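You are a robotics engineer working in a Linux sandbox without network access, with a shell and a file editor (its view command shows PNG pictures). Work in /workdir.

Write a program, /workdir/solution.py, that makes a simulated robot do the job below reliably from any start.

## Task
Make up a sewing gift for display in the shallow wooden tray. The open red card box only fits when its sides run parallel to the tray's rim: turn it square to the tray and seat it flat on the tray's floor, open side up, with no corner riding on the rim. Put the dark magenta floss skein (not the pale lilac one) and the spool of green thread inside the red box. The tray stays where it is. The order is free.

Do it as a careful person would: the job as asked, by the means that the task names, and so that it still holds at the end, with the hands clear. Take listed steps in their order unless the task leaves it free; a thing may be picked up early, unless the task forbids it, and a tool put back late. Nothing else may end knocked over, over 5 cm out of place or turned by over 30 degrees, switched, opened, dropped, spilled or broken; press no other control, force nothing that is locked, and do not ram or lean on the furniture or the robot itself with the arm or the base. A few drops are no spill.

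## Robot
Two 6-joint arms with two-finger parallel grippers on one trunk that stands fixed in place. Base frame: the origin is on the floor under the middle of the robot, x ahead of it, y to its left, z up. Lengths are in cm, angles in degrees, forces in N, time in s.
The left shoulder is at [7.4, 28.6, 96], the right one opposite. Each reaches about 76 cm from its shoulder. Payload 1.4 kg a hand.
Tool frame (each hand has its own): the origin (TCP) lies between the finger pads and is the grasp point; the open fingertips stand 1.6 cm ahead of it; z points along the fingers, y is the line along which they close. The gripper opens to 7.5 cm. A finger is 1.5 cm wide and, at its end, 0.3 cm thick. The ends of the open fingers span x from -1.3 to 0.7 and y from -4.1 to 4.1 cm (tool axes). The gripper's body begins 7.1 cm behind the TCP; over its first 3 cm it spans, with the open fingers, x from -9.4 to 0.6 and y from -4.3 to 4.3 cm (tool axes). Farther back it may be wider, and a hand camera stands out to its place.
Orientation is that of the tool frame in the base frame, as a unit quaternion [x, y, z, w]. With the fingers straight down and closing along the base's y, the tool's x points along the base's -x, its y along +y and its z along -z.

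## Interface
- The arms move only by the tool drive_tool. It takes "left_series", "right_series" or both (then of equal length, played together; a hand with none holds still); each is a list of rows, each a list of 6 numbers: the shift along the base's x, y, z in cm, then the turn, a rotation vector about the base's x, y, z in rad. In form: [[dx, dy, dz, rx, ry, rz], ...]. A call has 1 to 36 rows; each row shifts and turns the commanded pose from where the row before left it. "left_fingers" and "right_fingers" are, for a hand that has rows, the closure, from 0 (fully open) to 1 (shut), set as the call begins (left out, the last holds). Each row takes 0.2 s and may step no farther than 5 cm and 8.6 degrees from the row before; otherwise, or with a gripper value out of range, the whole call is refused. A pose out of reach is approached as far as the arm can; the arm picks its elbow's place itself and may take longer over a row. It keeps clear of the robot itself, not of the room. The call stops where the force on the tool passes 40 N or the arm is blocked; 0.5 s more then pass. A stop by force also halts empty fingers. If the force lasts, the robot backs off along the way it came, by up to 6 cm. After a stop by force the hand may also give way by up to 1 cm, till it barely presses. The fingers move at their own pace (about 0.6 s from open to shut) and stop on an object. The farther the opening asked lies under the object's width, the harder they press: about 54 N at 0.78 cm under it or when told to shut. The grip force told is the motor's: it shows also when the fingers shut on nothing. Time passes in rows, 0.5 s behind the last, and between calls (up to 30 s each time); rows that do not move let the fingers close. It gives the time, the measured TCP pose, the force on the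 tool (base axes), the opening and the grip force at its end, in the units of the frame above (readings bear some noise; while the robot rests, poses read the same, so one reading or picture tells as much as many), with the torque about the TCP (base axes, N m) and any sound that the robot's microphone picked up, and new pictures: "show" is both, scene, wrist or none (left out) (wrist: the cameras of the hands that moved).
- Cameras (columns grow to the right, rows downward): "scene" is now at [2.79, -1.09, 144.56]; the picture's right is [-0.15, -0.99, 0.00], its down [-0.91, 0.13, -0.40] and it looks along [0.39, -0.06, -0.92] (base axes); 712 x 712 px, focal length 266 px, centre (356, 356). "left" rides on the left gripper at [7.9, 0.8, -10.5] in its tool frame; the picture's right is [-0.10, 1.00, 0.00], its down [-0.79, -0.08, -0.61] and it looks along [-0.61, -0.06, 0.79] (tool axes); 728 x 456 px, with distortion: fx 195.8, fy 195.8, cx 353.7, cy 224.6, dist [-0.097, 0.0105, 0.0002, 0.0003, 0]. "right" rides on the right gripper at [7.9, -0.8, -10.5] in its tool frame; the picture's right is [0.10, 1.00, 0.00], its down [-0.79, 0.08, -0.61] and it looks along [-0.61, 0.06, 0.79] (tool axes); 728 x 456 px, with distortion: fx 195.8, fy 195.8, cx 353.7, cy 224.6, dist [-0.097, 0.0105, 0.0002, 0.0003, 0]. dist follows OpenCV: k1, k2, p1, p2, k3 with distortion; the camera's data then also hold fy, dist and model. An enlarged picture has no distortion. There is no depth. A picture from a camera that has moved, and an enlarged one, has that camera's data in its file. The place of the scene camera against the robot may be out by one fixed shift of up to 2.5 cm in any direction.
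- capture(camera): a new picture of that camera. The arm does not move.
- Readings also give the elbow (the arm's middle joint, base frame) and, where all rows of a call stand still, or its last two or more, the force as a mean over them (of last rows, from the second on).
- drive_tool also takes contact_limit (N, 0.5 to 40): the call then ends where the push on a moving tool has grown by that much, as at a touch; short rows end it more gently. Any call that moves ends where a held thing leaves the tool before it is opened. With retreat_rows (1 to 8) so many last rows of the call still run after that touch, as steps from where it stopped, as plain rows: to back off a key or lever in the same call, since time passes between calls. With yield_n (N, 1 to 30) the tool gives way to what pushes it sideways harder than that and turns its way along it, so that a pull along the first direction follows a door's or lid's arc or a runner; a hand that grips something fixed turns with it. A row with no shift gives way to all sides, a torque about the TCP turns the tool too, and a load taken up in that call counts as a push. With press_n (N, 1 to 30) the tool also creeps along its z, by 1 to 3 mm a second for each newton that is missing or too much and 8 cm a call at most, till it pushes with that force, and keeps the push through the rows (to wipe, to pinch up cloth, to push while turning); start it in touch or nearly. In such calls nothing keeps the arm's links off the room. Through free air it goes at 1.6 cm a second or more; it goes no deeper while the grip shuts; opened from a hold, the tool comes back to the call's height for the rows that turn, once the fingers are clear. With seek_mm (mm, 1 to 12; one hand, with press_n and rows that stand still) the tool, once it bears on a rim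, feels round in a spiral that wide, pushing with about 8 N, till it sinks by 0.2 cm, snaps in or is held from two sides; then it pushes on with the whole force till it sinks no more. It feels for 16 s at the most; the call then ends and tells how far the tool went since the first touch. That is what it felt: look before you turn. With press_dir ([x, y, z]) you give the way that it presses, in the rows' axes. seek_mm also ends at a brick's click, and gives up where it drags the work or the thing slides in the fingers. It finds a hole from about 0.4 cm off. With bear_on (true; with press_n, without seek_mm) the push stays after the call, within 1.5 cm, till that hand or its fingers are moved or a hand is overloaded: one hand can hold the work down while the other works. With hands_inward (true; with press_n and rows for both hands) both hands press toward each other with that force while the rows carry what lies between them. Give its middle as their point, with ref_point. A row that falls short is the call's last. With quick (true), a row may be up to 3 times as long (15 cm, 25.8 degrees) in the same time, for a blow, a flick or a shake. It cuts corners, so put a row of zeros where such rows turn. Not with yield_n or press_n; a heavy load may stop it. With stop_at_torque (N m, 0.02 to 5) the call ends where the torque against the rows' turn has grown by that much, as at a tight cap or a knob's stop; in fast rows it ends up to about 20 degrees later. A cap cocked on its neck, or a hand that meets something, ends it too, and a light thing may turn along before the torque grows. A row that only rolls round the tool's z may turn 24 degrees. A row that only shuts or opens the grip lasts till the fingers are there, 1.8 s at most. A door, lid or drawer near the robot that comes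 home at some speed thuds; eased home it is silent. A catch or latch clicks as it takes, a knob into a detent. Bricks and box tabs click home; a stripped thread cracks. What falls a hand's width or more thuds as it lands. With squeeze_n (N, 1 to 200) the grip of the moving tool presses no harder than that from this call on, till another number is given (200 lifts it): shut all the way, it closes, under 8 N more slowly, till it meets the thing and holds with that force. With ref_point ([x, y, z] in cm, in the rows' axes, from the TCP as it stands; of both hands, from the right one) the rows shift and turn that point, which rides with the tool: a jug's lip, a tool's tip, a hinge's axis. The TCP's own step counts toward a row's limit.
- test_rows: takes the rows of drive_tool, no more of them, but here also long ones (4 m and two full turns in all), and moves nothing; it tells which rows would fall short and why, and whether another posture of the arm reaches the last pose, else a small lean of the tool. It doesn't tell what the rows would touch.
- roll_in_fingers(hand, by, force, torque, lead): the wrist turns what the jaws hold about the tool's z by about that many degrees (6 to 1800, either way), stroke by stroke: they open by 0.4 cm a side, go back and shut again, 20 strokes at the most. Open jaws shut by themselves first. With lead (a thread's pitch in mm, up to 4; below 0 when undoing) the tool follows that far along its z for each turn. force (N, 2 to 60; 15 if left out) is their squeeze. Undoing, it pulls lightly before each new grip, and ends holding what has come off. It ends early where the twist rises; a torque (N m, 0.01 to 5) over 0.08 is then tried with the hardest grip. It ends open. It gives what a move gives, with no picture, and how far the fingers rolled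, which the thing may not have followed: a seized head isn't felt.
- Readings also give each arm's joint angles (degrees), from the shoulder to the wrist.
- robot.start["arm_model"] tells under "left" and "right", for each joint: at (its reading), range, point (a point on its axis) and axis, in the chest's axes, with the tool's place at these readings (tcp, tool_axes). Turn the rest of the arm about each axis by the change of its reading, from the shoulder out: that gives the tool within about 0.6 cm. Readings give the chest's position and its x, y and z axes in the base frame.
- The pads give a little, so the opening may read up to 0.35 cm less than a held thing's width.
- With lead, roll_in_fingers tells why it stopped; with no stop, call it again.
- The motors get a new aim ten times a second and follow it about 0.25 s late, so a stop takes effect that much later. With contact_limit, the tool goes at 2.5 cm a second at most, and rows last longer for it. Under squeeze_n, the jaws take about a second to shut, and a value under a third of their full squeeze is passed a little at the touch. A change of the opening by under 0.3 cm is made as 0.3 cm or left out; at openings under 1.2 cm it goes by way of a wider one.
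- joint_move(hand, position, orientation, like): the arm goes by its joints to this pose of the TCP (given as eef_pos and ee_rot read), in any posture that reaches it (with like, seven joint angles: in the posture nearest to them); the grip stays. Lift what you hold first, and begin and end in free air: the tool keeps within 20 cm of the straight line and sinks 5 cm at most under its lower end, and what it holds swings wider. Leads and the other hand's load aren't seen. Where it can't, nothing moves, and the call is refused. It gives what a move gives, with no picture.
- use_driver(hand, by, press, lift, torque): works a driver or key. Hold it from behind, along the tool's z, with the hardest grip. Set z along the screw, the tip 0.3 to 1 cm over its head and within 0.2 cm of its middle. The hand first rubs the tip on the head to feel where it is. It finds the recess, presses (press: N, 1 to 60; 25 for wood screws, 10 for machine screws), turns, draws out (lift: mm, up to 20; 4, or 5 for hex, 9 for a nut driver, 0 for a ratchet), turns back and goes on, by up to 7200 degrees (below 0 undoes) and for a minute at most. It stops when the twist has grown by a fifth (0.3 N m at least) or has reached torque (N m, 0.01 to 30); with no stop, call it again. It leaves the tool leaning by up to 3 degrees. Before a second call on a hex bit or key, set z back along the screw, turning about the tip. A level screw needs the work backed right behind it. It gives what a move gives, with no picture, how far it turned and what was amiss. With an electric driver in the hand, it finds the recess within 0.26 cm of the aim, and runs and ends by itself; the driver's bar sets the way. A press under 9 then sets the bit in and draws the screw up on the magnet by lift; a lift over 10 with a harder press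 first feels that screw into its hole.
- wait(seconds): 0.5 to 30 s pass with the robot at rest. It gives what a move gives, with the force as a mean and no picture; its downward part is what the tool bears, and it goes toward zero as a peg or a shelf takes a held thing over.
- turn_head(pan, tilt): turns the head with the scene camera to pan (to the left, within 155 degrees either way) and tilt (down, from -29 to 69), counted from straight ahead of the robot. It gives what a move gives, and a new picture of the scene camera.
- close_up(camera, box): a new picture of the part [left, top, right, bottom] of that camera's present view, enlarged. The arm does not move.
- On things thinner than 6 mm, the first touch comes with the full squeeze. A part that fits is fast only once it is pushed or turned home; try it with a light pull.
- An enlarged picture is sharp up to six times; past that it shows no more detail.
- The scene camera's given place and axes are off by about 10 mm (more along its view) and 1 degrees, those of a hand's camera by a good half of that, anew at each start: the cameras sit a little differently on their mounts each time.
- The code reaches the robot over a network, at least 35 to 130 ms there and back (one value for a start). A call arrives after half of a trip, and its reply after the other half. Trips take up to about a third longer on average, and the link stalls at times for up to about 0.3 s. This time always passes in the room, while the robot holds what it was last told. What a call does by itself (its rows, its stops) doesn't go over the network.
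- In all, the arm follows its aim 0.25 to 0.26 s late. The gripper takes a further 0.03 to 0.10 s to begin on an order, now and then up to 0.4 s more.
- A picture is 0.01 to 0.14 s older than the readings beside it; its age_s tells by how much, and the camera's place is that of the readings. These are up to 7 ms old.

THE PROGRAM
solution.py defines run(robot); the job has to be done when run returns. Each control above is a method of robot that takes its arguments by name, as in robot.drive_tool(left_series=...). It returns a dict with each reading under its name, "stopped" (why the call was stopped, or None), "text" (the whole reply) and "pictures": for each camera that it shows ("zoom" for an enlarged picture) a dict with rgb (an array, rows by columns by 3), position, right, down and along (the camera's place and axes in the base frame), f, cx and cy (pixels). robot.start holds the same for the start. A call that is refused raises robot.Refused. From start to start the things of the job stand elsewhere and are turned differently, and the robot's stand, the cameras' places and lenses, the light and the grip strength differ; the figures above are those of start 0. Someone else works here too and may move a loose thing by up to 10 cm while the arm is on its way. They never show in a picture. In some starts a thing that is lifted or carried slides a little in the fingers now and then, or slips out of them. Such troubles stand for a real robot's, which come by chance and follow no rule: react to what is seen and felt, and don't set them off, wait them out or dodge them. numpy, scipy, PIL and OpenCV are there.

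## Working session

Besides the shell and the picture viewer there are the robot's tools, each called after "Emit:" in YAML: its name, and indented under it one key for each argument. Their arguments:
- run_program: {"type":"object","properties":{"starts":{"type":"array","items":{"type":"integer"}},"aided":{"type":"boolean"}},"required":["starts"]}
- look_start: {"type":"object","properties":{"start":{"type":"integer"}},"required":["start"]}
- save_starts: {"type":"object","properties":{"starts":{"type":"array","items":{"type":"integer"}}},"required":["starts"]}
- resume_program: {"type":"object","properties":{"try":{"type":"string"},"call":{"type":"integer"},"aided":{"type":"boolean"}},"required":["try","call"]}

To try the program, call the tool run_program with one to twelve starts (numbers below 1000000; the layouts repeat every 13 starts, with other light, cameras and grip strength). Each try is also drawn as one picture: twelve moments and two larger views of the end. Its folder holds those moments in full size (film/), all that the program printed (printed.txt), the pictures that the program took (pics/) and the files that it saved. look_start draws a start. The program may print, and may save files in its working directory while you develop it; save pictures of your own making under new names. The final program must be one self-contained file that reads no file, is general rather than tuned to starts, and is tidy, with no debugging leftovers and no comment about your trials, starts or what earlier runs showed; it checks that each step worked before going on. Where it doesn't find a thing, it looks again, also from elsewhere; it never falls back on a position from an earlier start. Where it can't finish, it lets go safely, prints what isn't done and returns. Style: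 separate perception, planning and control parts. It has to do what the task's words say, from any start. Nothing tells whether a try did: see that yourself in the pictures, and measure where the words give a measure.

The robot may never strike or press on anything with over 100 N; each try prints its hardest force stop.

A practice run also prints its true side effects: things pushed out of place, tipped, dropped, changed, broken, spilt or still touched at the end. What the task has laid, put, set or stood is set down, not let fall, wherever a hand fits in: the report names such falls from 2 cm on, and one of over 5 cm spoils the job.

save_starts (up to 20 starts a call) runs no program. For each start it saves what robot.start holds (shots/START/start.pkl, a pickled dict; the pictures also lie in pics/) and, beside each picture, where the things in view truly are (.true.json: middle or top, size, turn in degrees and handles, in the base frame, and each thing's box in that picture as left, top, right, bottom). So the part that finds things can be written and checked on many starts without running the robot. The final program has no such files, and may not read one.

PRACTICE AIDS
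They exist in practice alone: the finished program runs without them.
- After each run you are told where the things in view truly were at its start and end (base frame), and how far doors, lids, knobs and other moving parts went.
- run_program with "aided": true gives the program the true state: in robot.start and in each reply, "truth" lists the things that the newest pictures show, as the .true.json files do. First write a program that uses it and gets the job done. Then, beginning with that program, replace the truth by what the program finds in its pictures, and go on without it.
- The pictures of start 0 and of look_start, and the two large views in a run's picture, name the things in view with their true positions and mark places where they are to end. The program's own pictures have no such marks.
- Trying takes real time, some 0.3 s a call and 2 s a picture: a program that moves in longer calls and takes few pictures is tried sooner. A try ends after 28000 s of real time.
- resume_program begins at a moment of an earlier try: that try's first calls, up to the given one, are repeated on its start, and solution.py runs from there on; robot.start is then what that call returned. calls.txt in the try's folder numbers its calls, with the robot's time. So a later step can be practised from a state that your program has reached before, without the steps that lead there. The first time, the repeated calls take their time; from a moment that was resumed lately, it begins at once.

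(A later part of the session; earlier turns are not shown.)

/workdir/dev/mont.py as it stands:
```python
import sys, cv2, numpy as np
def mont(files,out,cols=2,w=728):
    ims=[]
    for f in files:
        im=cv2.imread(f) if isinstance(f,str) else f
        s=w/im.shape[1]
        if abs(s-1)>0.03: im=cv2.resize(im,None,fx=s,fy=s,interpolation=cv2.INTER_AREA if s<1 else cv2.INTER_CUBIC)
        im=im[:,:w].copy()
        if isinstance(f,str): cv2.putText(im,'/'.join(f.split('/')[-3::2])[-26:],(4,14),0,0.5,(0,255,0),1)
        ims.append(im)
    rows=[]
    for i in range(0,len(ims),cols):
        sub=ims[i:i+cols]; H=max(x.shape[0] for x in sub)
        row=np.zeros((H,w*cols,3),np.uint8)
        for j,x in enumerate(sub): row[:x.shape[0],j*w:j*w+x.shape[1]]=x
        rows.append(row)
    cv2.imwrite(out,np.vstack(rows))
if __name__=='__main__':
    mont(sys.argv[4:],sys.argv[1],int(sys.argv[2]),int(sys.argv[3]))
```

View /workdir/tmp/a.png

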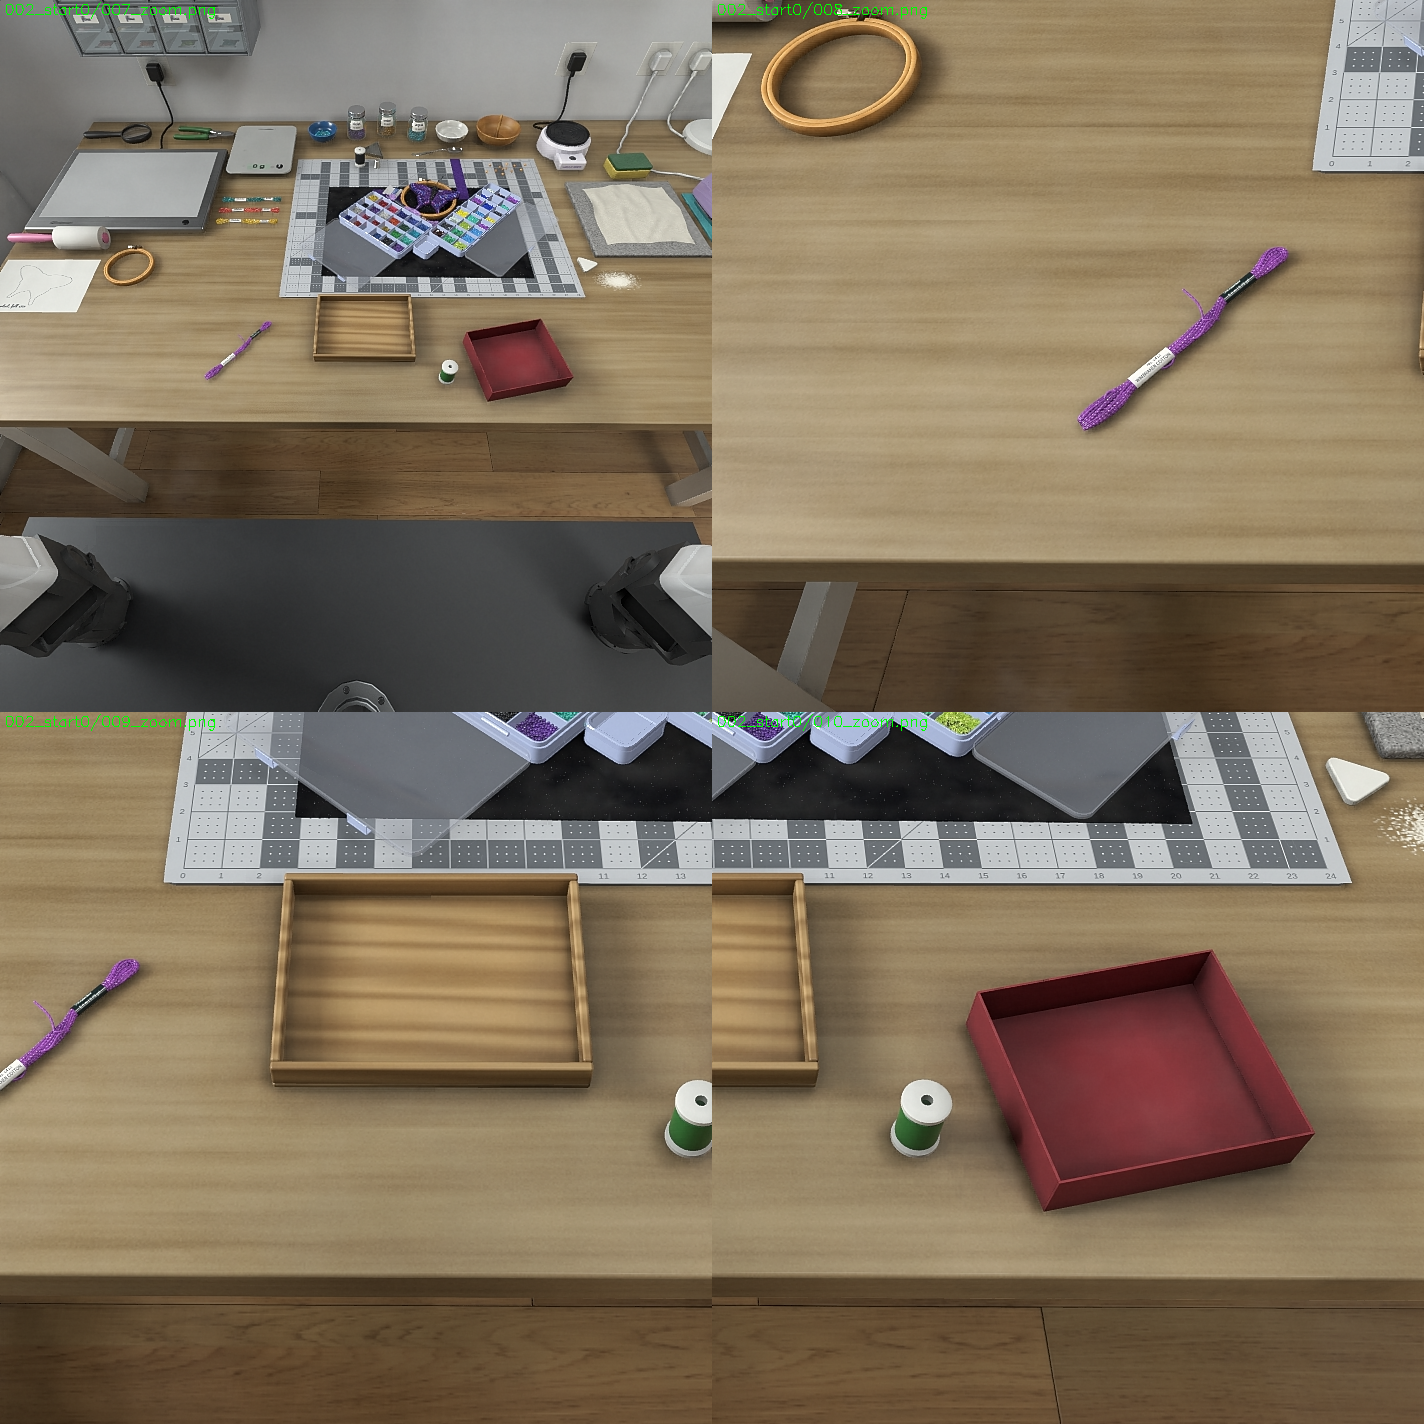

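View /workdir/tmp/b.png

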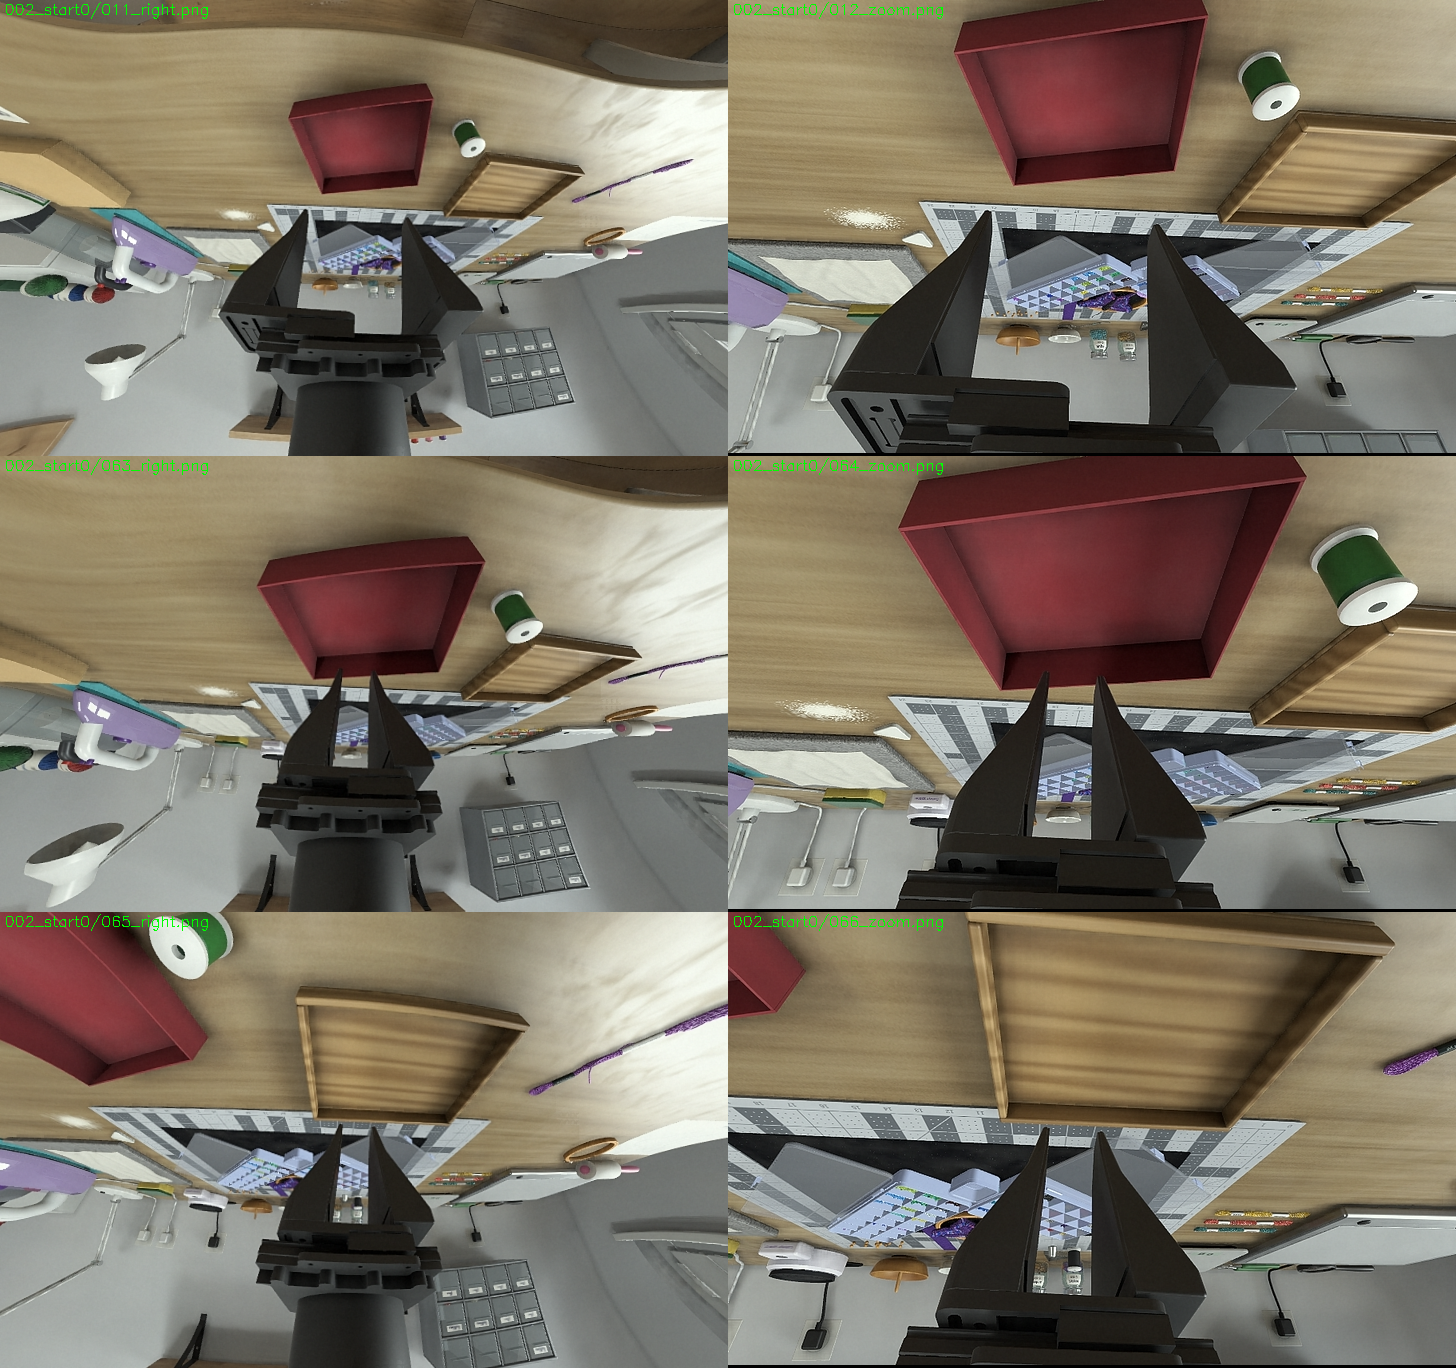

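```bash
cd /workdir; cat > solution.py <<'EOF'
import numpy as np, pickle
from scipy.spatial.transform import Rotation as Rot
np.set_printoptions(precision=2, suppress=True)
def pose(r,h): return np.array(r[h+'_eef_pos'],float), Rot.from_quat(r[h+'_ee_rot'])
DOWN=Rot.from_quat([0,1,0,0])
def tool(az,tilt): return Rot.from_euler('z',az,degrees=True)*Rot.from_euler('y',-tilt,degrees=True)*DOWN
def rows(p0,R0,p1,R1,step=3.0,n=None):
    d=np.array(p1)-p0; w=(R1*R0.inv()).as_rotvec()
    n=n or int(max(1,np.ceil(np.linalg.norm(d)/step),np.ceil(np.degrees(np.linalg.norm(w))/7)))
    return [list(d/n)+list(w/n)]*n
def run(robot):
    r=robot.start; log=[]
    cmd={h:pose(r,h) for h in ('left','right')}
    park={'left':(np.array([22,50,102.]),tool(45,0)),'right':(np.array([22,-50,102.]),tool(-45,0))}
    r=robot.drive_tool(left_series=rows(*cmd['left'],*park['left'],n=14),right_series=rows(*cmd['right'],*park['right'],n=14))
    cmd=dict(park)
    r=robot.turn_head(pan=0,tilt=55)
    pic=r['pictures']['scene']
    T={t['name']:t for t in r['truth'] if 'centre' in t}
    def keep(tag,z,cam):
        import cv2
        p=dict(z['pictures'][cam]); p['rgb']=cv2.imencode('.png',p['rgb'])[1]
        log.append(dict(tag=tag,pic=p,read={k:v for k,v in r.items() if k not in('pictures','text','truth')},truth=T))
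    def proj(p):
        d=np.array(p)-pic['position']; z=d@pic['along']; return pic['cx']+pic['f']*(d@pic['right'])/z, pic['cy']+pic['f']*(d@pic['down'])/z
    def scene(tag,p,half):
        u,v=proj(p); w=half*pic['f']/np.linalg.norm(np.array(p)-pic['position'])
        keep(tag,robot.close_up(camera='scene',box=[u-w,v-w,u+w,v+w]),'zoom')
    scene('wide',[50,0,76],56)
    box,tray,sk,sp=[np.array(T[k]['centre']) for k in('red gift box','floss tray','magenta floss skein','thread spool')]
    scene('box',box,15); scene('tray',tray,15); scene('skein',sk,15)
    def go(h,p,R,**k):
        nonlocal r
        r=robot.drive_tool(**{h+'_series':rows(*cmd[h],p,R)+[[0]*6]},**k); cmd[h]=(np.array(p,float),R)
    def look(h,tag,p,az,tilt,**k):
        go(h,p,tool(az,tilt),show='wrist',**k); keep(h+' '+tag,r,h)
    def tips(h):
        keep(h+' tips',robot.close_up(camera=h,box=[274,160,434,260]),'zoom')
    h='right'
    look(h,'box',[box[0]-6,box[1],92],0,0); tips(h)
    look(h,'box',[box[0],box[1]-6,87],0,20)
    look(h,'box',[box[0]-3,box[1]-3,87],60,20)
    look(h,'box',[box[0]-3,box[1]+3,87],-60,20)
    look(h,'spool',[sp[0],sp[1],87],20,10)
    look(h,'tray',[tray[0]-3,tray[1]-7,87],0,25)
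    scene('rhand',cmd[h][0],15)
    go(h,[35,-30,98],tool(0,10)); go(h,*park[h])
    h='left'
    look(h,'tray',[36,20,92],-20,0); tips(h)
    look(h,'tray',[tray[0]-3,tray[1]+3,87],-45,30)
    look(h,'skein',[sk[0]-2,sk[1],87],((T['magenta floss skein']['yaw']-45+90)%180)-90,25)
    go(h,*park[h])
    pickle.dump(log,open('log.pkl','wb'))
EOF
```

```text
(no output)
```

Emit:
run_program:
  starts: [13,14,15,16,17,18,19]
  aided: true

```text
start 13: the program crashed; ended at 5 s after 3 calls; force stops 0; side effects: none; picture: runs/003_start13/film.png
truly, at the start (base frame, cm): red gift box middle [45.9, -28.7, 77.7], turned -78.0 degrees; floss tray top [53.5, -1.0, 76.3], turned -90.0 degrees; magenta floss skein middle [48.7, 22.9, 76.7], turned 6.0 degrees; red gift box top [45.9, -28.7, 76.1], turned -78.0 degrees; thread spool middle [42.7, -16.0, 78.1], turned 58.0 degrees; floss tray middle [53.5, -1.0, 77.1], turned -90.0 degrees
truly, at the end (base frame, cm): red gift box middle [45.9, -28.7, 77.7], turned -78.0 degrees; floss tray top [53.5, -1.0, 76.3], turned -90.0 degrees; magenta floss skein middle [48.7, 22.9, 76.7], turned 6.0 degrees; red gift box top [45.9, -28.7, 76.1], turned -78.0 degrees; thread spool middle [42.7, -16.0, 78.1], turned 58.0 degrees; order card middle [39.5, -82.5, 76.0], turned -93.0 degrees
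Traceback (most recent call last):
  File "solution.py", line 30, in run
    box,tray,sk,sp=[np.array(T[k]['centre']) for k in('red gift box','floss tray','magenta floss skein','thread spool')]
                             ~^^^
KeyError: 'floss tray'

start 14: the program crashed; ended at 5 s after 3 calls; force stops 0; side effects: none; picture: runs/003_start14/film.png
truly, at the start (base frame, cm): red gift box middle [44.7, -31.4, 77.7], turned 37.0 degrees; floss tray top [44.7, 11.1, 76.3], turned -110.0 degrees; magenta floss skein middle [45.4, 36.4, 76.7], turned 28.0 degrees; red gift box top [44.7, -31.4, 76.1], turned 37.0 degrees; thread spool middle [47.8, -17.9, 78.1], turned 27.0 degrees; floss tray middle [44.7, 11.1, 77.1], turned -110.0 degrees; order card middle [39.5, -77.5, 76.0], turned -93.0 degrees; brown gift box lid middle [52.5, -78.0, 79.0], turned -90.0 degrees
truly, at the end (base frame, cm): red gift box middle [44.7, -31.4, 77.7], turned 37.0 degrees; floss tray top [44.7, 11.1, 76.3], turned -110.0 degrees; magenta floss skein middle [45.4, 36.4, 76.7], turned 28.0 degrees; red gift box top [44.7, -31.4, 76.1], turned 37.0 degrees; thread spool middle [47.8, -17.9, 78.1], turned 27.0 degrees; order card middle [39.5, -77.5, 76.0], turned -93.0 degrees
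Traceback (most recent call last):
  File "solution.py", line 30, in run
    box,tray,sk,sp=[np.array(T[k]['centre']) for k in('red gift box','floss tray','magenta floss skein','thread spool')]
                             ~^^^
KeyError: 'floss tray'

start 15: the program crashed; ended at 5 s after 3 calls; force stops 0; side effects: none; picture: runs/003_start15/film.png
truly, at the start (base frame, cm): red gift box middle [42.1, -22.3, 77.7], turned 30.0 degrees; floss tray top [53.5, 4.0, 76.3], turned -90.0 degrees; magenta floss skein middle [44.7, 36.0, 76.7], turned 45.0 degrees; red gift box top [42.1, -22.3, 76.1], turned 30.0 degrees; thread spool middle [40.2, 5.3, 78.1], turned 19.0 degrees; floss tray middle [53.5, 4.0, 77.1], turned -90.0 degrees; order card middle [39.5, -77.5, 76.0], turned -93.0 degrees; brown gift box lid middle [52.5, -78.0, 79.0], turned -90.0 degrees
truly, at the end (base frame, cm): red gift box middle [42.1, -22.3, 77.7], turned 30.0 degrees; floss tray top [53.5, 4.0, 76.3], turned -90.0 degrees; magenta floss skein middle [44.7, 36.0, 76.7], turned 45.0 degrees; red gift box top [42.1, -22.3, 76.1], turned 30.0 degrees; thread spool middle [40.2, 5.3, 78.1], turned 19.0 degrees; order card middle [39.5, -77.5, 76.0], turned -93.0 degrees
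Traceback (most recent call last):
  File "solution.py", line 30, in run
    box,tray,sk,sp=[np.array(T[k]['centre']) for k in('red gift box','floss tray','magenta floss skein','thread spool')]
                             ~^^^
KeyError: 'floss tray'

start 16: the program crashed; ended at 5 s after 3 calls; force stops 0; side effects: none; picture: runs/003_start16/film.png
truly, at the start (base frame, cm): red gift box middle [48.7, -31.4, 77.7], turned 99.0 degrees; floss tray top [58.5, -1.0, 76.3], turned -90.0 degrees; magenta floss skein middle [57.9, 26.4, 76.7], turned -160.0 degrees; red gift box top [48.7, -31.4, 76.1], turned 99.0 degrees; thread spool middle [50.7, -16.5, 78.1], turned 141.0 degrees; floss tray middle [58.5, -1.0, 77.1], turned -90.0 degrees; order card middle [44.5, -82.5, 76.0], turned -93.0 degrees
truly, at the end (base frame, cm): red gift box middle [48.7, -31.4, 77.7], turned 99.0 degrees; floss tray top [58.5, -1.0, 76.3], turned -90.0 degrees; magenta floss skein middle [57.9, 26.4, 76.7], turned -160.0 degrees; red gift box top [48.7, -31.4, 76.1], turned 99.0 degrees; thread spool middle [50.7, -16.5, 78.1], turned 141.0 degrees
Traceback (most recent call last):
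  File "solution.py", line 30, in run
    box,tray,sk,sp=[np.array(T[k]['centre']) for k in('red gift box','floss tray','magenta floss skein','thread spool')]
                             ~^^^
KeyError: 'floss tray'

start 17: the program crashed; ended at 5 s after 3 calls; force stops 0; side effects: none; picture: runs/003_start17/film.png
truly, at the start (base frame, cm): red gift box middle [47.6, -22.4, 77.7], turned 40.0 degrees; floss tray top [55.8, 3.6, 76.3], turned 1.0 degrees; magenta floss skein middle [47.7, 29.4, 76.7], turned -112.0 degrees; red gift box top [47.6, -22.4, 76.1], turned 40.0 degrees; thread spool middle [40.7, 6.0, 78.1], turned -21.0 degrees; floss tray middle [55.8, 3.6, 77.1], turned 1.0 degrees; order card middle [44.5, -72.5, 76.0], turned -93.0 degrees
truly, at the end (base frame, cm): red gift box middle [47.6, -22.4, 77.7], turned 40.0 degrees; floss tray top [55.8, 3.6, 76.3], turned 1.0 degrees; magenta floss skein middle [47.7, 29.4, 76.7], turned -112.0 degrees; red gift box top [47.6, -22.4, 76.1], turned 40.0 degrees; thread spool middle [40.7, 6.0, 78.1], turned -21.0 degrees; order card middle [44.5, -72.5, 76.0], turned -93.0 degrees
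Traceback (most recent call last):
  File "solution.py", line 30, in run
    box,tray,sk,sp=[np.array(T[k]['centre']) for k in('red gift box','floss tray','magenta floss skein','thread spool')]
                             ~^^^
KeyError: 'floss tray'

start 18: the program crashed; ended at 5 s after 3 calls; force stops 0; side effects: none; picture: runs/003_start18/film.png
truly, at the start (base frame, cm): red gift box middle [47.0, -30.6, 77.7], turned 23.0 degrees; floss tray top [52.8, 4.2, 76.3], turned -92.0 degrees; magenta floss skein middle [54.0, 36.7, 76.7], turned 58.0 degrees; red gift box top [47.0, -30.6, 76.1], turned 23.0 degrees; thread spool middle [36.3, -17.2, 78.1], turned 79.0 degrees; floss tray middle [52.8, 4.2, 77.1], turned -92.0 degrees; order card middle [39.5, -77.5, 76.0], turned -93.0 degrees
truly, at the end (base frame, cm): red gift box middle [47.0, -30.6, 77.7], turned 23.0 degrees; floss tray top [52.8, 4.2, 76.3], turned -92.0 degrees; magenta floss skein middle [54.0, 36.7, 76.7], turned 58.0 degrees; red gift box top [47.0, -30.6, 76.1], turned 23.0 degrees; thread spool middle [36.3, -17.2, 78.1], turned 79.0 degrees; order card middle [39.5, -77.5, 76.0], turned -93.0 degrees
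Traceback (most recent call last):
  File "solution.py", line 30, in run
    box,tray,sk,sp=[np.array(T[k]['centre']) for k in('red gift box','floss tray','magenta floss skein','thread spool')]
                             ~^^^
KeyError: 'floss tray'

start 19: the program crashed; ended at 5 s after 3 calls; force stops 0; side effects: none; picture: runs/003_start19/film.png
truly, at the start (base frame, cm): red gift box middle [50.6, -24.5, 77.7], turned -74.0 degrees; floss tray top [43.4, 10.5, 76.3], turned -35.0 degrees; magenta floss skein middle [55.5, 37.2, 76.7], turned -4.0 degrees; red gift box top [50.6, -24.5, 76.1], turned -74.0 degrees; thread spool middle [43.3, -5.5, 78.1], turned 4.0 degrees; floss tray middle [43.4, 10.5, 77.1], turned -35.0 degrees; order card middle [39.5, -77.5, 76.0], turned -93.0 degrees; brown gift box lid middle [52.5, -78.0, 79.0], turned -90.0 degrees
truly, at the end (base frame, cm): red gift box middle [50.6, -24.5, 77.7], turned -74.0 degrees; floss tray top [43.4, 10.5, 76.3], turned -35.0 degrees; magenta floss skein middle [55.5, 37.2, 76.7], turned -4.0 degrees; red gift box top [50.6, -24.5, 76.1], turned -74.0 degrees; thread spool middle [43.3, -5.5, 78.1], turned 4.0 degrees; order card middle [39.5, -77.5, 76.0], turned -93.0 degrees
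Traceback (most recent call last):
  File "solution.py", line 30, in run
    box,tray,sk,sp=[np.array(T[k]['centre']) for k in('red gift box','floss tray','magenta floss skein','thread spool')]
                             ~^^^
KeyError: 'floss tray'
```

```bash
cd /workdir; ls runs/003_start13/pics; cat runs/003_start13/calls.txt | cut -c1-150; python3 dev/mont.py tmp/a.png 2 500 runs/003_start13/pics/00[1-9]_scene.png runs/003_start14/pics/00[1-9]_scene.png; sed -i "s/T={t\['name'\]:t for t in r\['truth'\] if 'centre' in t}/T={t['name']:t for t in robot.start['truth']+r['truth'] if 'centre' in t}/" solution.py; grep -n "T={" solution.py
```

```text
000_left.json
000_left.png
000_right.json
000_right.png
000_scene.json
000_scene.png
002_scene.json
002_scene.png
003_zoom.json
003_zoom.png
1 3.5 s drive_tool
2 4.7 s turn_head
3 4.8 s close_up
19:    T={t['name']:t for t in robot.start['truth']+r['truth'] if 'centre' in t}
```

View /workdir/tmp/a.png

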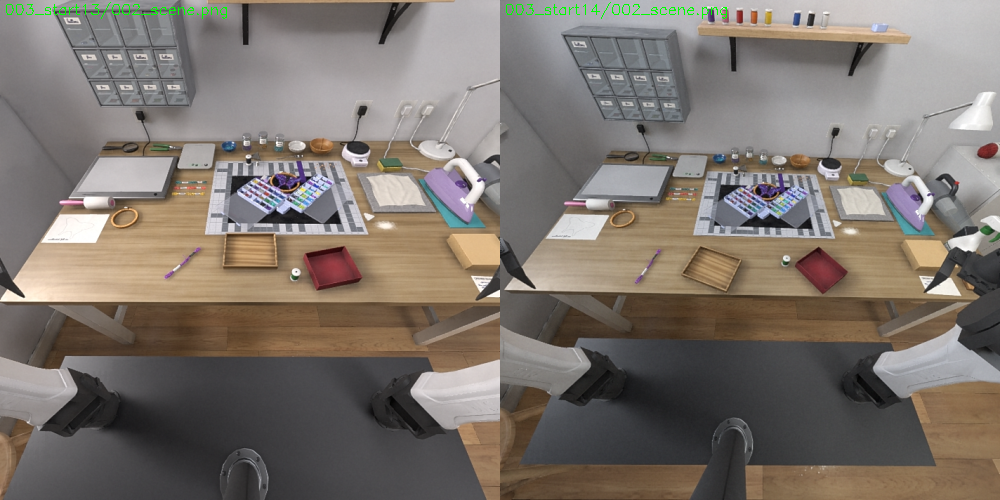

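Emit:
run_program:
  starts: [13,14,15,16,17,19]
  aided: true

```text
start 13: the program ran to its end; ended at 40 s after 21 calls; force stops 0; side effects: none; picture: runs/004_start13/film.png
truly, at the start (base frame, cm): red gift box middle [45.9, -28.7, 77.7], turned -78.0 degrees; floss tray top [53.5, -1.0, 76.3], turned -90.0 degrees; magenta floss skein middle [48.7, 22.9, 76.7], turned 6.0 degrees; red gift box top [45.9, -28.7, 76.1], turned -78.0 degrees; thread spool middle [42.7, -16.0, 78.1], turned 58.0 degrees; floss tray middle [53.5, -1.0, 77.1], turned -90.0 degrees
truly, at the end (base frame, cm): red gift box middle [45.9, -28.7, 77.7], turned -78.0 degrees; floss tray top [53.5, -1.0, 76.3], turned -90.0 degrees; magenta floss skein middle [48.7, 22.9, 76.7], turned 6.0 degrees; red gift box top [45.9, -28.7, 76.1], turned -78.0 degrees; thread spool middle [42.7, -16.0, 78.1], turned 58.0 degrees; order card middle [39.5, -82.5, 76.0], turned -93.0 degrees
truly, parts that move: cut bead organiser lid turns from 0 (shut) to 180 (open) degrees: 180 at the start, 180 to 180 on the way, 180 at the end; seed bead organiser lid turns from 0 (shut) to 180 (open) degrees: 180 at the start, 180 to 180 on the way, 180 at the end; light box power button slides from 0 (shut) to 2 (open) mm: -0 at the start, -0 to -0 on the way, -0 at the end; small hoop thumbscrew turns from 0 (shut) to 1440 (open) degrees: 0 at the start, 0 to 0 on the way, 0 at the end

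start 14: the program ran to its end; ended at 40 s after 21 calls; force stops 0; side effects: none; picture: runs/004_start14/film.png
truly, at the start (base frame, cm): red gift box middle [44.7, -31.4, 77.7], turned 37.0 degrees; floss tray top [44.7, 11.1, 76.3], turned -110.0 degrees; magenta floss skein middle [45.4, 36.4, 76.7], turned 28.0 degrees; red gift box top [44.7, -31.4, 76.1], turned 37.0 degrees; thread spool middle [47.8, -17.9, 78.1], turned 27.0 degrees; floss tray middle [44.7, 11.1, 77.1], turned -110.0 degrees; order card middle [39.5, -77.5, 76.0], turned -93.0 degrees; brown gift box lid middle [52.5, -78.0, 79.0], turned -90.0 degrees
truly, at the end (base frame, cm): red gift box middle [44.7, -31.4, 77.7], turned 37.0 degrees; floss tray top [44.7, 11.1, 76.3], turned -110.0 degrees; magenta floss skein middle [45.4, 36.4, 76.7], turned 28.0 degrees; red gift box top [44.7, -31.4, 76.1], turned 37.0 degrees; thread spool middle [47.8, -17.9, 78.1], turned 27.0 degrees; order card middle [39.5, -77.5, 76.0], turned -93.0 degrees
truly, parts that move: cut bead organiser lid turns from 0 (shut) to 180 (open) degrees: 180 at the start, 180 to 180 on the way, 180 at the end; seed bead organiser lid turns from 0 (shut) to 180 (open) degrees: 180 at the start, 180 to 180 on the way, 180 at the end

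start 15: the program ran to its end; ended at 39 s after 21 calls; force stops 0; side effects: none; picture: runs/004_start15/film.png
truly, at the start (base frame, cm): red gift box middle [42.1, -22.3, 77.7], turned 30.0 degrees; floss tray top [53.5, 4.0, 76.3], turned -90.0 degrees; magenta floss skein middle [44.7, 36.0, 76.7], turned 45.0 degrees; red gift box top [42.1, -22.3, 76.1], turned 30.0 degrees; thread spool middle [40.2, 5.3, 78.1], turned 19.0 degrees; floss tray middle [53.5, 4.0, 77.1], turned -90.0 degrees; order card middle [39.5, -77.5, 76.0], turned -93.0 degrees; brown gift box lid middle [52.5, -78.0, 79.0], turned -90.0 degrees
truly, at the end (base frame, cm): red gift box middle [42.1, -22.3, 77.7], turned 30.0 degrees; floss tray top [53.5, 4.0, 76.3], turned -90.0 degrees; magenta floss skein middle [44.7, 36.0, 76.7], turned 45.0 degrees; red gift box top [42.1, -22.3, 76.1], turned 30.0 degrees; thread spool middle [40.2, 5.3, 78.1], turned 19.0 degrees; order card middle [39.5, -77.5, 76.0], turned -93.0 degrees
truly, parts that move: cut bead organiser lid turns from 0 (shut) to 180 (open) degrees: 180 at the start, 180 to 180 on the way, 180 at the end; seed bead organiser lid turns from 0 (shut) to 180 (open) degrees: 180 at the start, 180 to 180 on the way, 180 at the end

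start 16: the program ran to its end; ended at 40 s after 21 calls; force stops 0; side effects: none; picture: runs/004_start16/film.png
truly, at the start (base frame, cm): red gift box middle [48.7, -31.4, 77.7], turned 99.0 degrees; floss tray top [58.5, -1.0, 76.3], turned -90.0 degrees; magenta floss skein middle [57.9, 26.4, 76.7], turned -160.0 degrees; red gift box top [48.7, -31.4, 76.1], turned 99.0 degrees; thread spool middle [50.7, -16.5, 78.1], turned 141.0 degrees; floss tray middle [58.5, -1.0, 77.1], turned -90.0 degrees; order card middle [44.5, -82.5, 76.0], turned -93.0 degrees
truly, at the end (base frame, cm): red gift box middle [48.7, -31.4, 77.7], turned 99.0 degrees; floss tray top [58.5, -1.0, 76.3], turned -90.0 degrees; magenta floss skein middle [57.9, 26.4, 76.7], turned -160.0 degrees; red gift box top [48.7, -31.4, 76.1], turned 99.0 degrees; thread spool middle [50.7, -16.5, 78.1], turned 141.0 degrees
truly, parts that move: cut bead organiser lid turns from 0 (shut) to 180 (open) degrees: 180 at the start, 180 to 180 on the way, 180 at the end; seed bead organiser lid turns from 0 (shut) to 180 (open) degrees: 180 at the start, 180 to 180 on the way, 180 at the end; light box power button slides from 0 (shut) to 2 (open) mm: -0 at the start, -0 to -0 on the way, -0 at the end; small hoop thumbscrew turns from 0 (shut) to 1440 (open) degrees: 0 at the start, 0 to 0 on the way, 0 at the end

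start 17: the program ran to its end; ended at 40 s after 21 calls; force stops 0; side effects: none; picture: runs/004_start17/film.png
truly, at the start (base frame, cm): red gift box middle [47.6, -22.4, 77.7], turned 40.0 degrees; floss tray top [55.8, 3.6, 76.3], turned 1.0 degrees; magenta floss skein middle [47.7, 29.4, 76.7], turned -112.0 degrees; red gift box top [47.6, -22.4, 76.1], turned 40.0 degrees; thread spool middle [40.7, 6.0, 78.1], turned -21.0 degrees; floss tray middle [55.8, 3.6, 77.1], turned 1.0 degrees; order card middle [44.5, -72.5, 76.0], turned -93.0 degrees
truly, at the end (base frame, cm): red gift box middle [47.6, -22.4, 77.7], turned 40.0 degrees; floss tray top [55.8, 3.6, 76.3], turned 1.0 degrees; magenta floss skein middle [47.7, 29.4, 76.7], turned -112.0 degrees; red gift box top [47.6, -22.4, 76.1], turned 40.0 degrees; thread spool middle [40.7, 6.0, 78.1], turned -21.0 degrees; order card middle [44.5, -72.5, 76.0], turned -93.0 degrees
truly, parts that move: cut bead organiser lid turns from 0 (shut) to 180 (open) degrees: 180 at the start, 180 to 180 on the way, 180 at the end; seed bead organiser lid turns from 0 (shut) to 180 (open) degrees: 180 at the start, 180 to 180 on the way, 180 at the end

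start 19: the program ran to its end; ended at 42 s after 21 calls; force stops 0; side effects: none; picture: runs/004_start19/film.png
truly, at the start (base frame, cm): red gift box middle [50.6, -24.5, 77.7], turned -74.0 degrees; floss tray top [43.4, 10.5, 76.3], turned -35.0 degrees; magenta floss skein middle [55.5, 37.2, 76.7], turned -4.0 degrees; red gift box top [50.6, -24.5, 76.1], turned -74.0 degrees; thread spool middle [43.3, -5.5, 78.1], turned 4.0 degrees; floss tray middle [43.4, 10.5, 77.1], turned -35.0 degrees; order card middle [39.5, -77.5, 76.0], turned -93.0 degrees; brown gift box lid middle [52.5, -78.0, 79.0], turned -90.0 degrees
truly, at the end (base frame, cm): red gift box middle [50.6, -24.5, 77.7], turned -74.0 degrees; floss tray top [43.4, 10.5, 76.3], turned -35.0 degrees; magenta floss skein middle [55.5, 37.2, 76.7], turned -4.0 degrees; red gift box top [50.6, -24.5, 76.1], turned -74.0 degrees; thread spool middle [51.2, -6.5, 78.1], turned 6.0 degrees; order card middle [39.5, -77.5, 76.0], turned -93.0 degrees
truly, parts that move: cut bead organiser lid turns from 0 (shut) to 180 (open) degrees: 180 at the start, 180 to 180 on the way, 180 at the end; seed bead organiser lid turns from 0 (shut) to 180 (open) degrees: 180 at the start, 180 to 180 on the way, 180 at the end; light box power button slides from 0 (shut) to 2 (open) mm: -0 at the start, -0 to -0 on the way, -0 at the end; small hoop thumbscrew turns from 0 (shut) to 1440 (open) degrees: 0 at the start, 0 to 0 on the way, 0 at the end; lint roller drum turns from 0 (shut) to 360 (open) degrees: -0 at the start, -0 to -0 on the way, -0 at the end
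```

```bash
cd /workdir; cat > dev/data.py <<'EOF'
import pickle, cv2, numpy as np, glob
def load(run):
    L=pickle.load(open(run+'/log.pkl','rb'))
    for e in L:
        if 'pic' in e and e['pic']['rgb'].ndim<3: e['pic']['rgb']=cv2.imdecode(e['pic']['rgb'],1)
    return L
EOF
python3 - <<'EOF'
import sys; sys.path.insert(0,'dev')
from data import *; from mont import mont
L=load('runs/004_start19'); M=load('runs/004_start14')
print([e['tag'] for e in L])
b=lambda e:e['pic']['rgb'][:,:,::-1]
tips=[b(e) for e in L+M if 'tips' in e['tag']]
mont(tips[:2]+[b(L[2])[130:586],b(L[11])[:456],b(L[10]),b(L[14]),b(L[15]),b(L[9])],'tmp/a.png',2,728)
EOF
```

```text
['wide', 'box', 'tray', 'skein', 'right box', 'right tips', 'right box', 'right box', 'right box', 'right spool', 'right tray', 'rhand', 'left tray', 'left tips', 'left tray', 'left skein']
```

View /workdir/tmp/a.png

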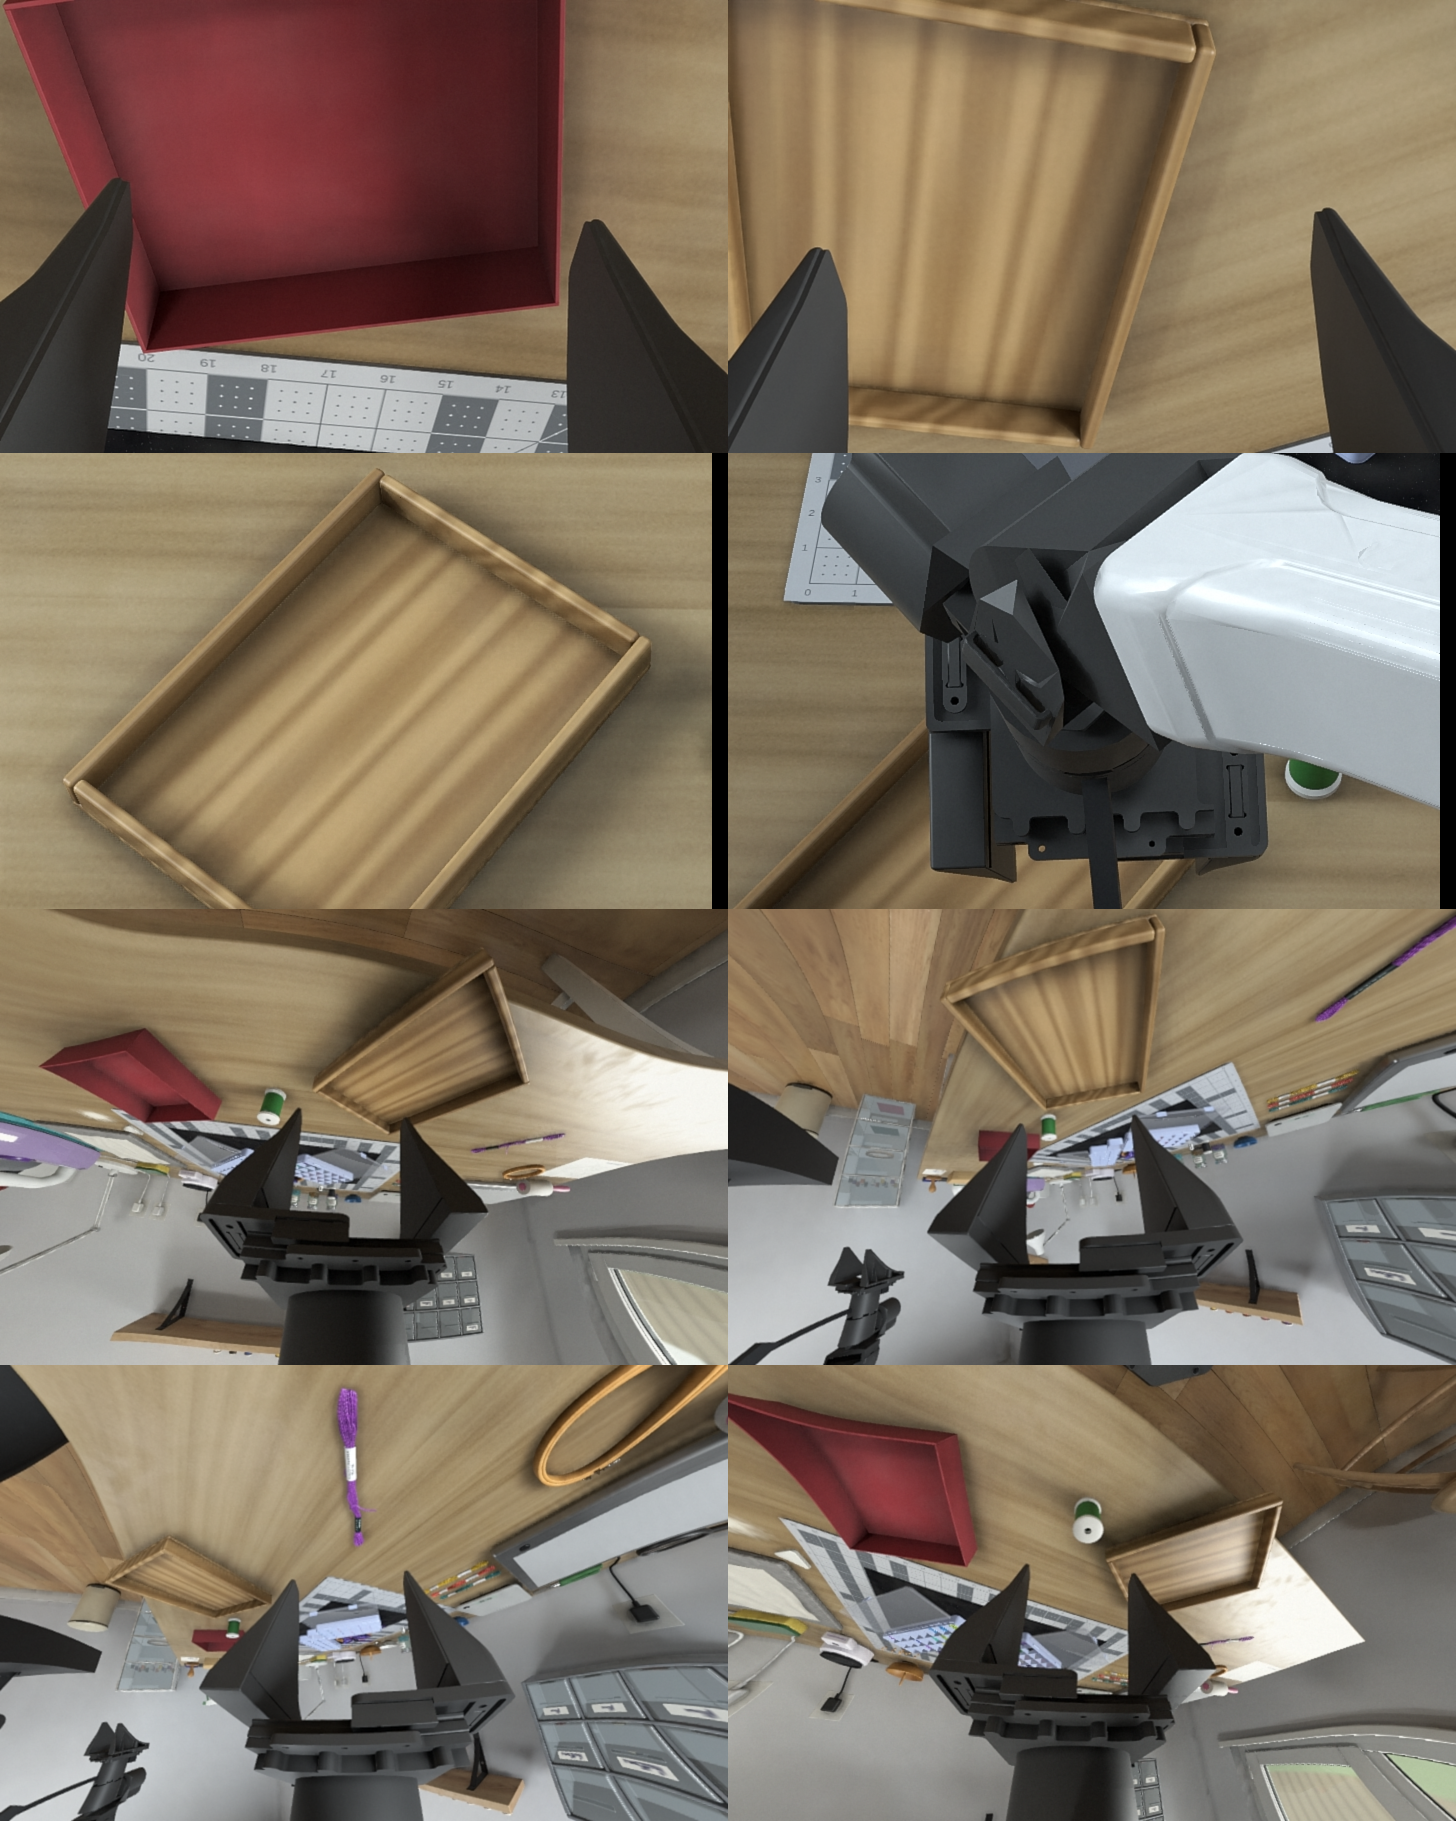

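```bash
cd /workdir; python3 - <<'EOF'
import sys; sys.path.insert(0,'dev')
from data import *; from mont import mont
L=load('runs/004_start13'); M=load('runs/004_start17')
b=lambda e:e['pic']['rgb'][:,:,::-1]
mont([b(L[2])[400:560,90:330],b(L[2])[170:330,400:640],b(M[2])[470:630,130:370],b(L[3])[200:520,120:600]],'tmp/a.png',2,700)
EOF
```

```text
(no output)
```

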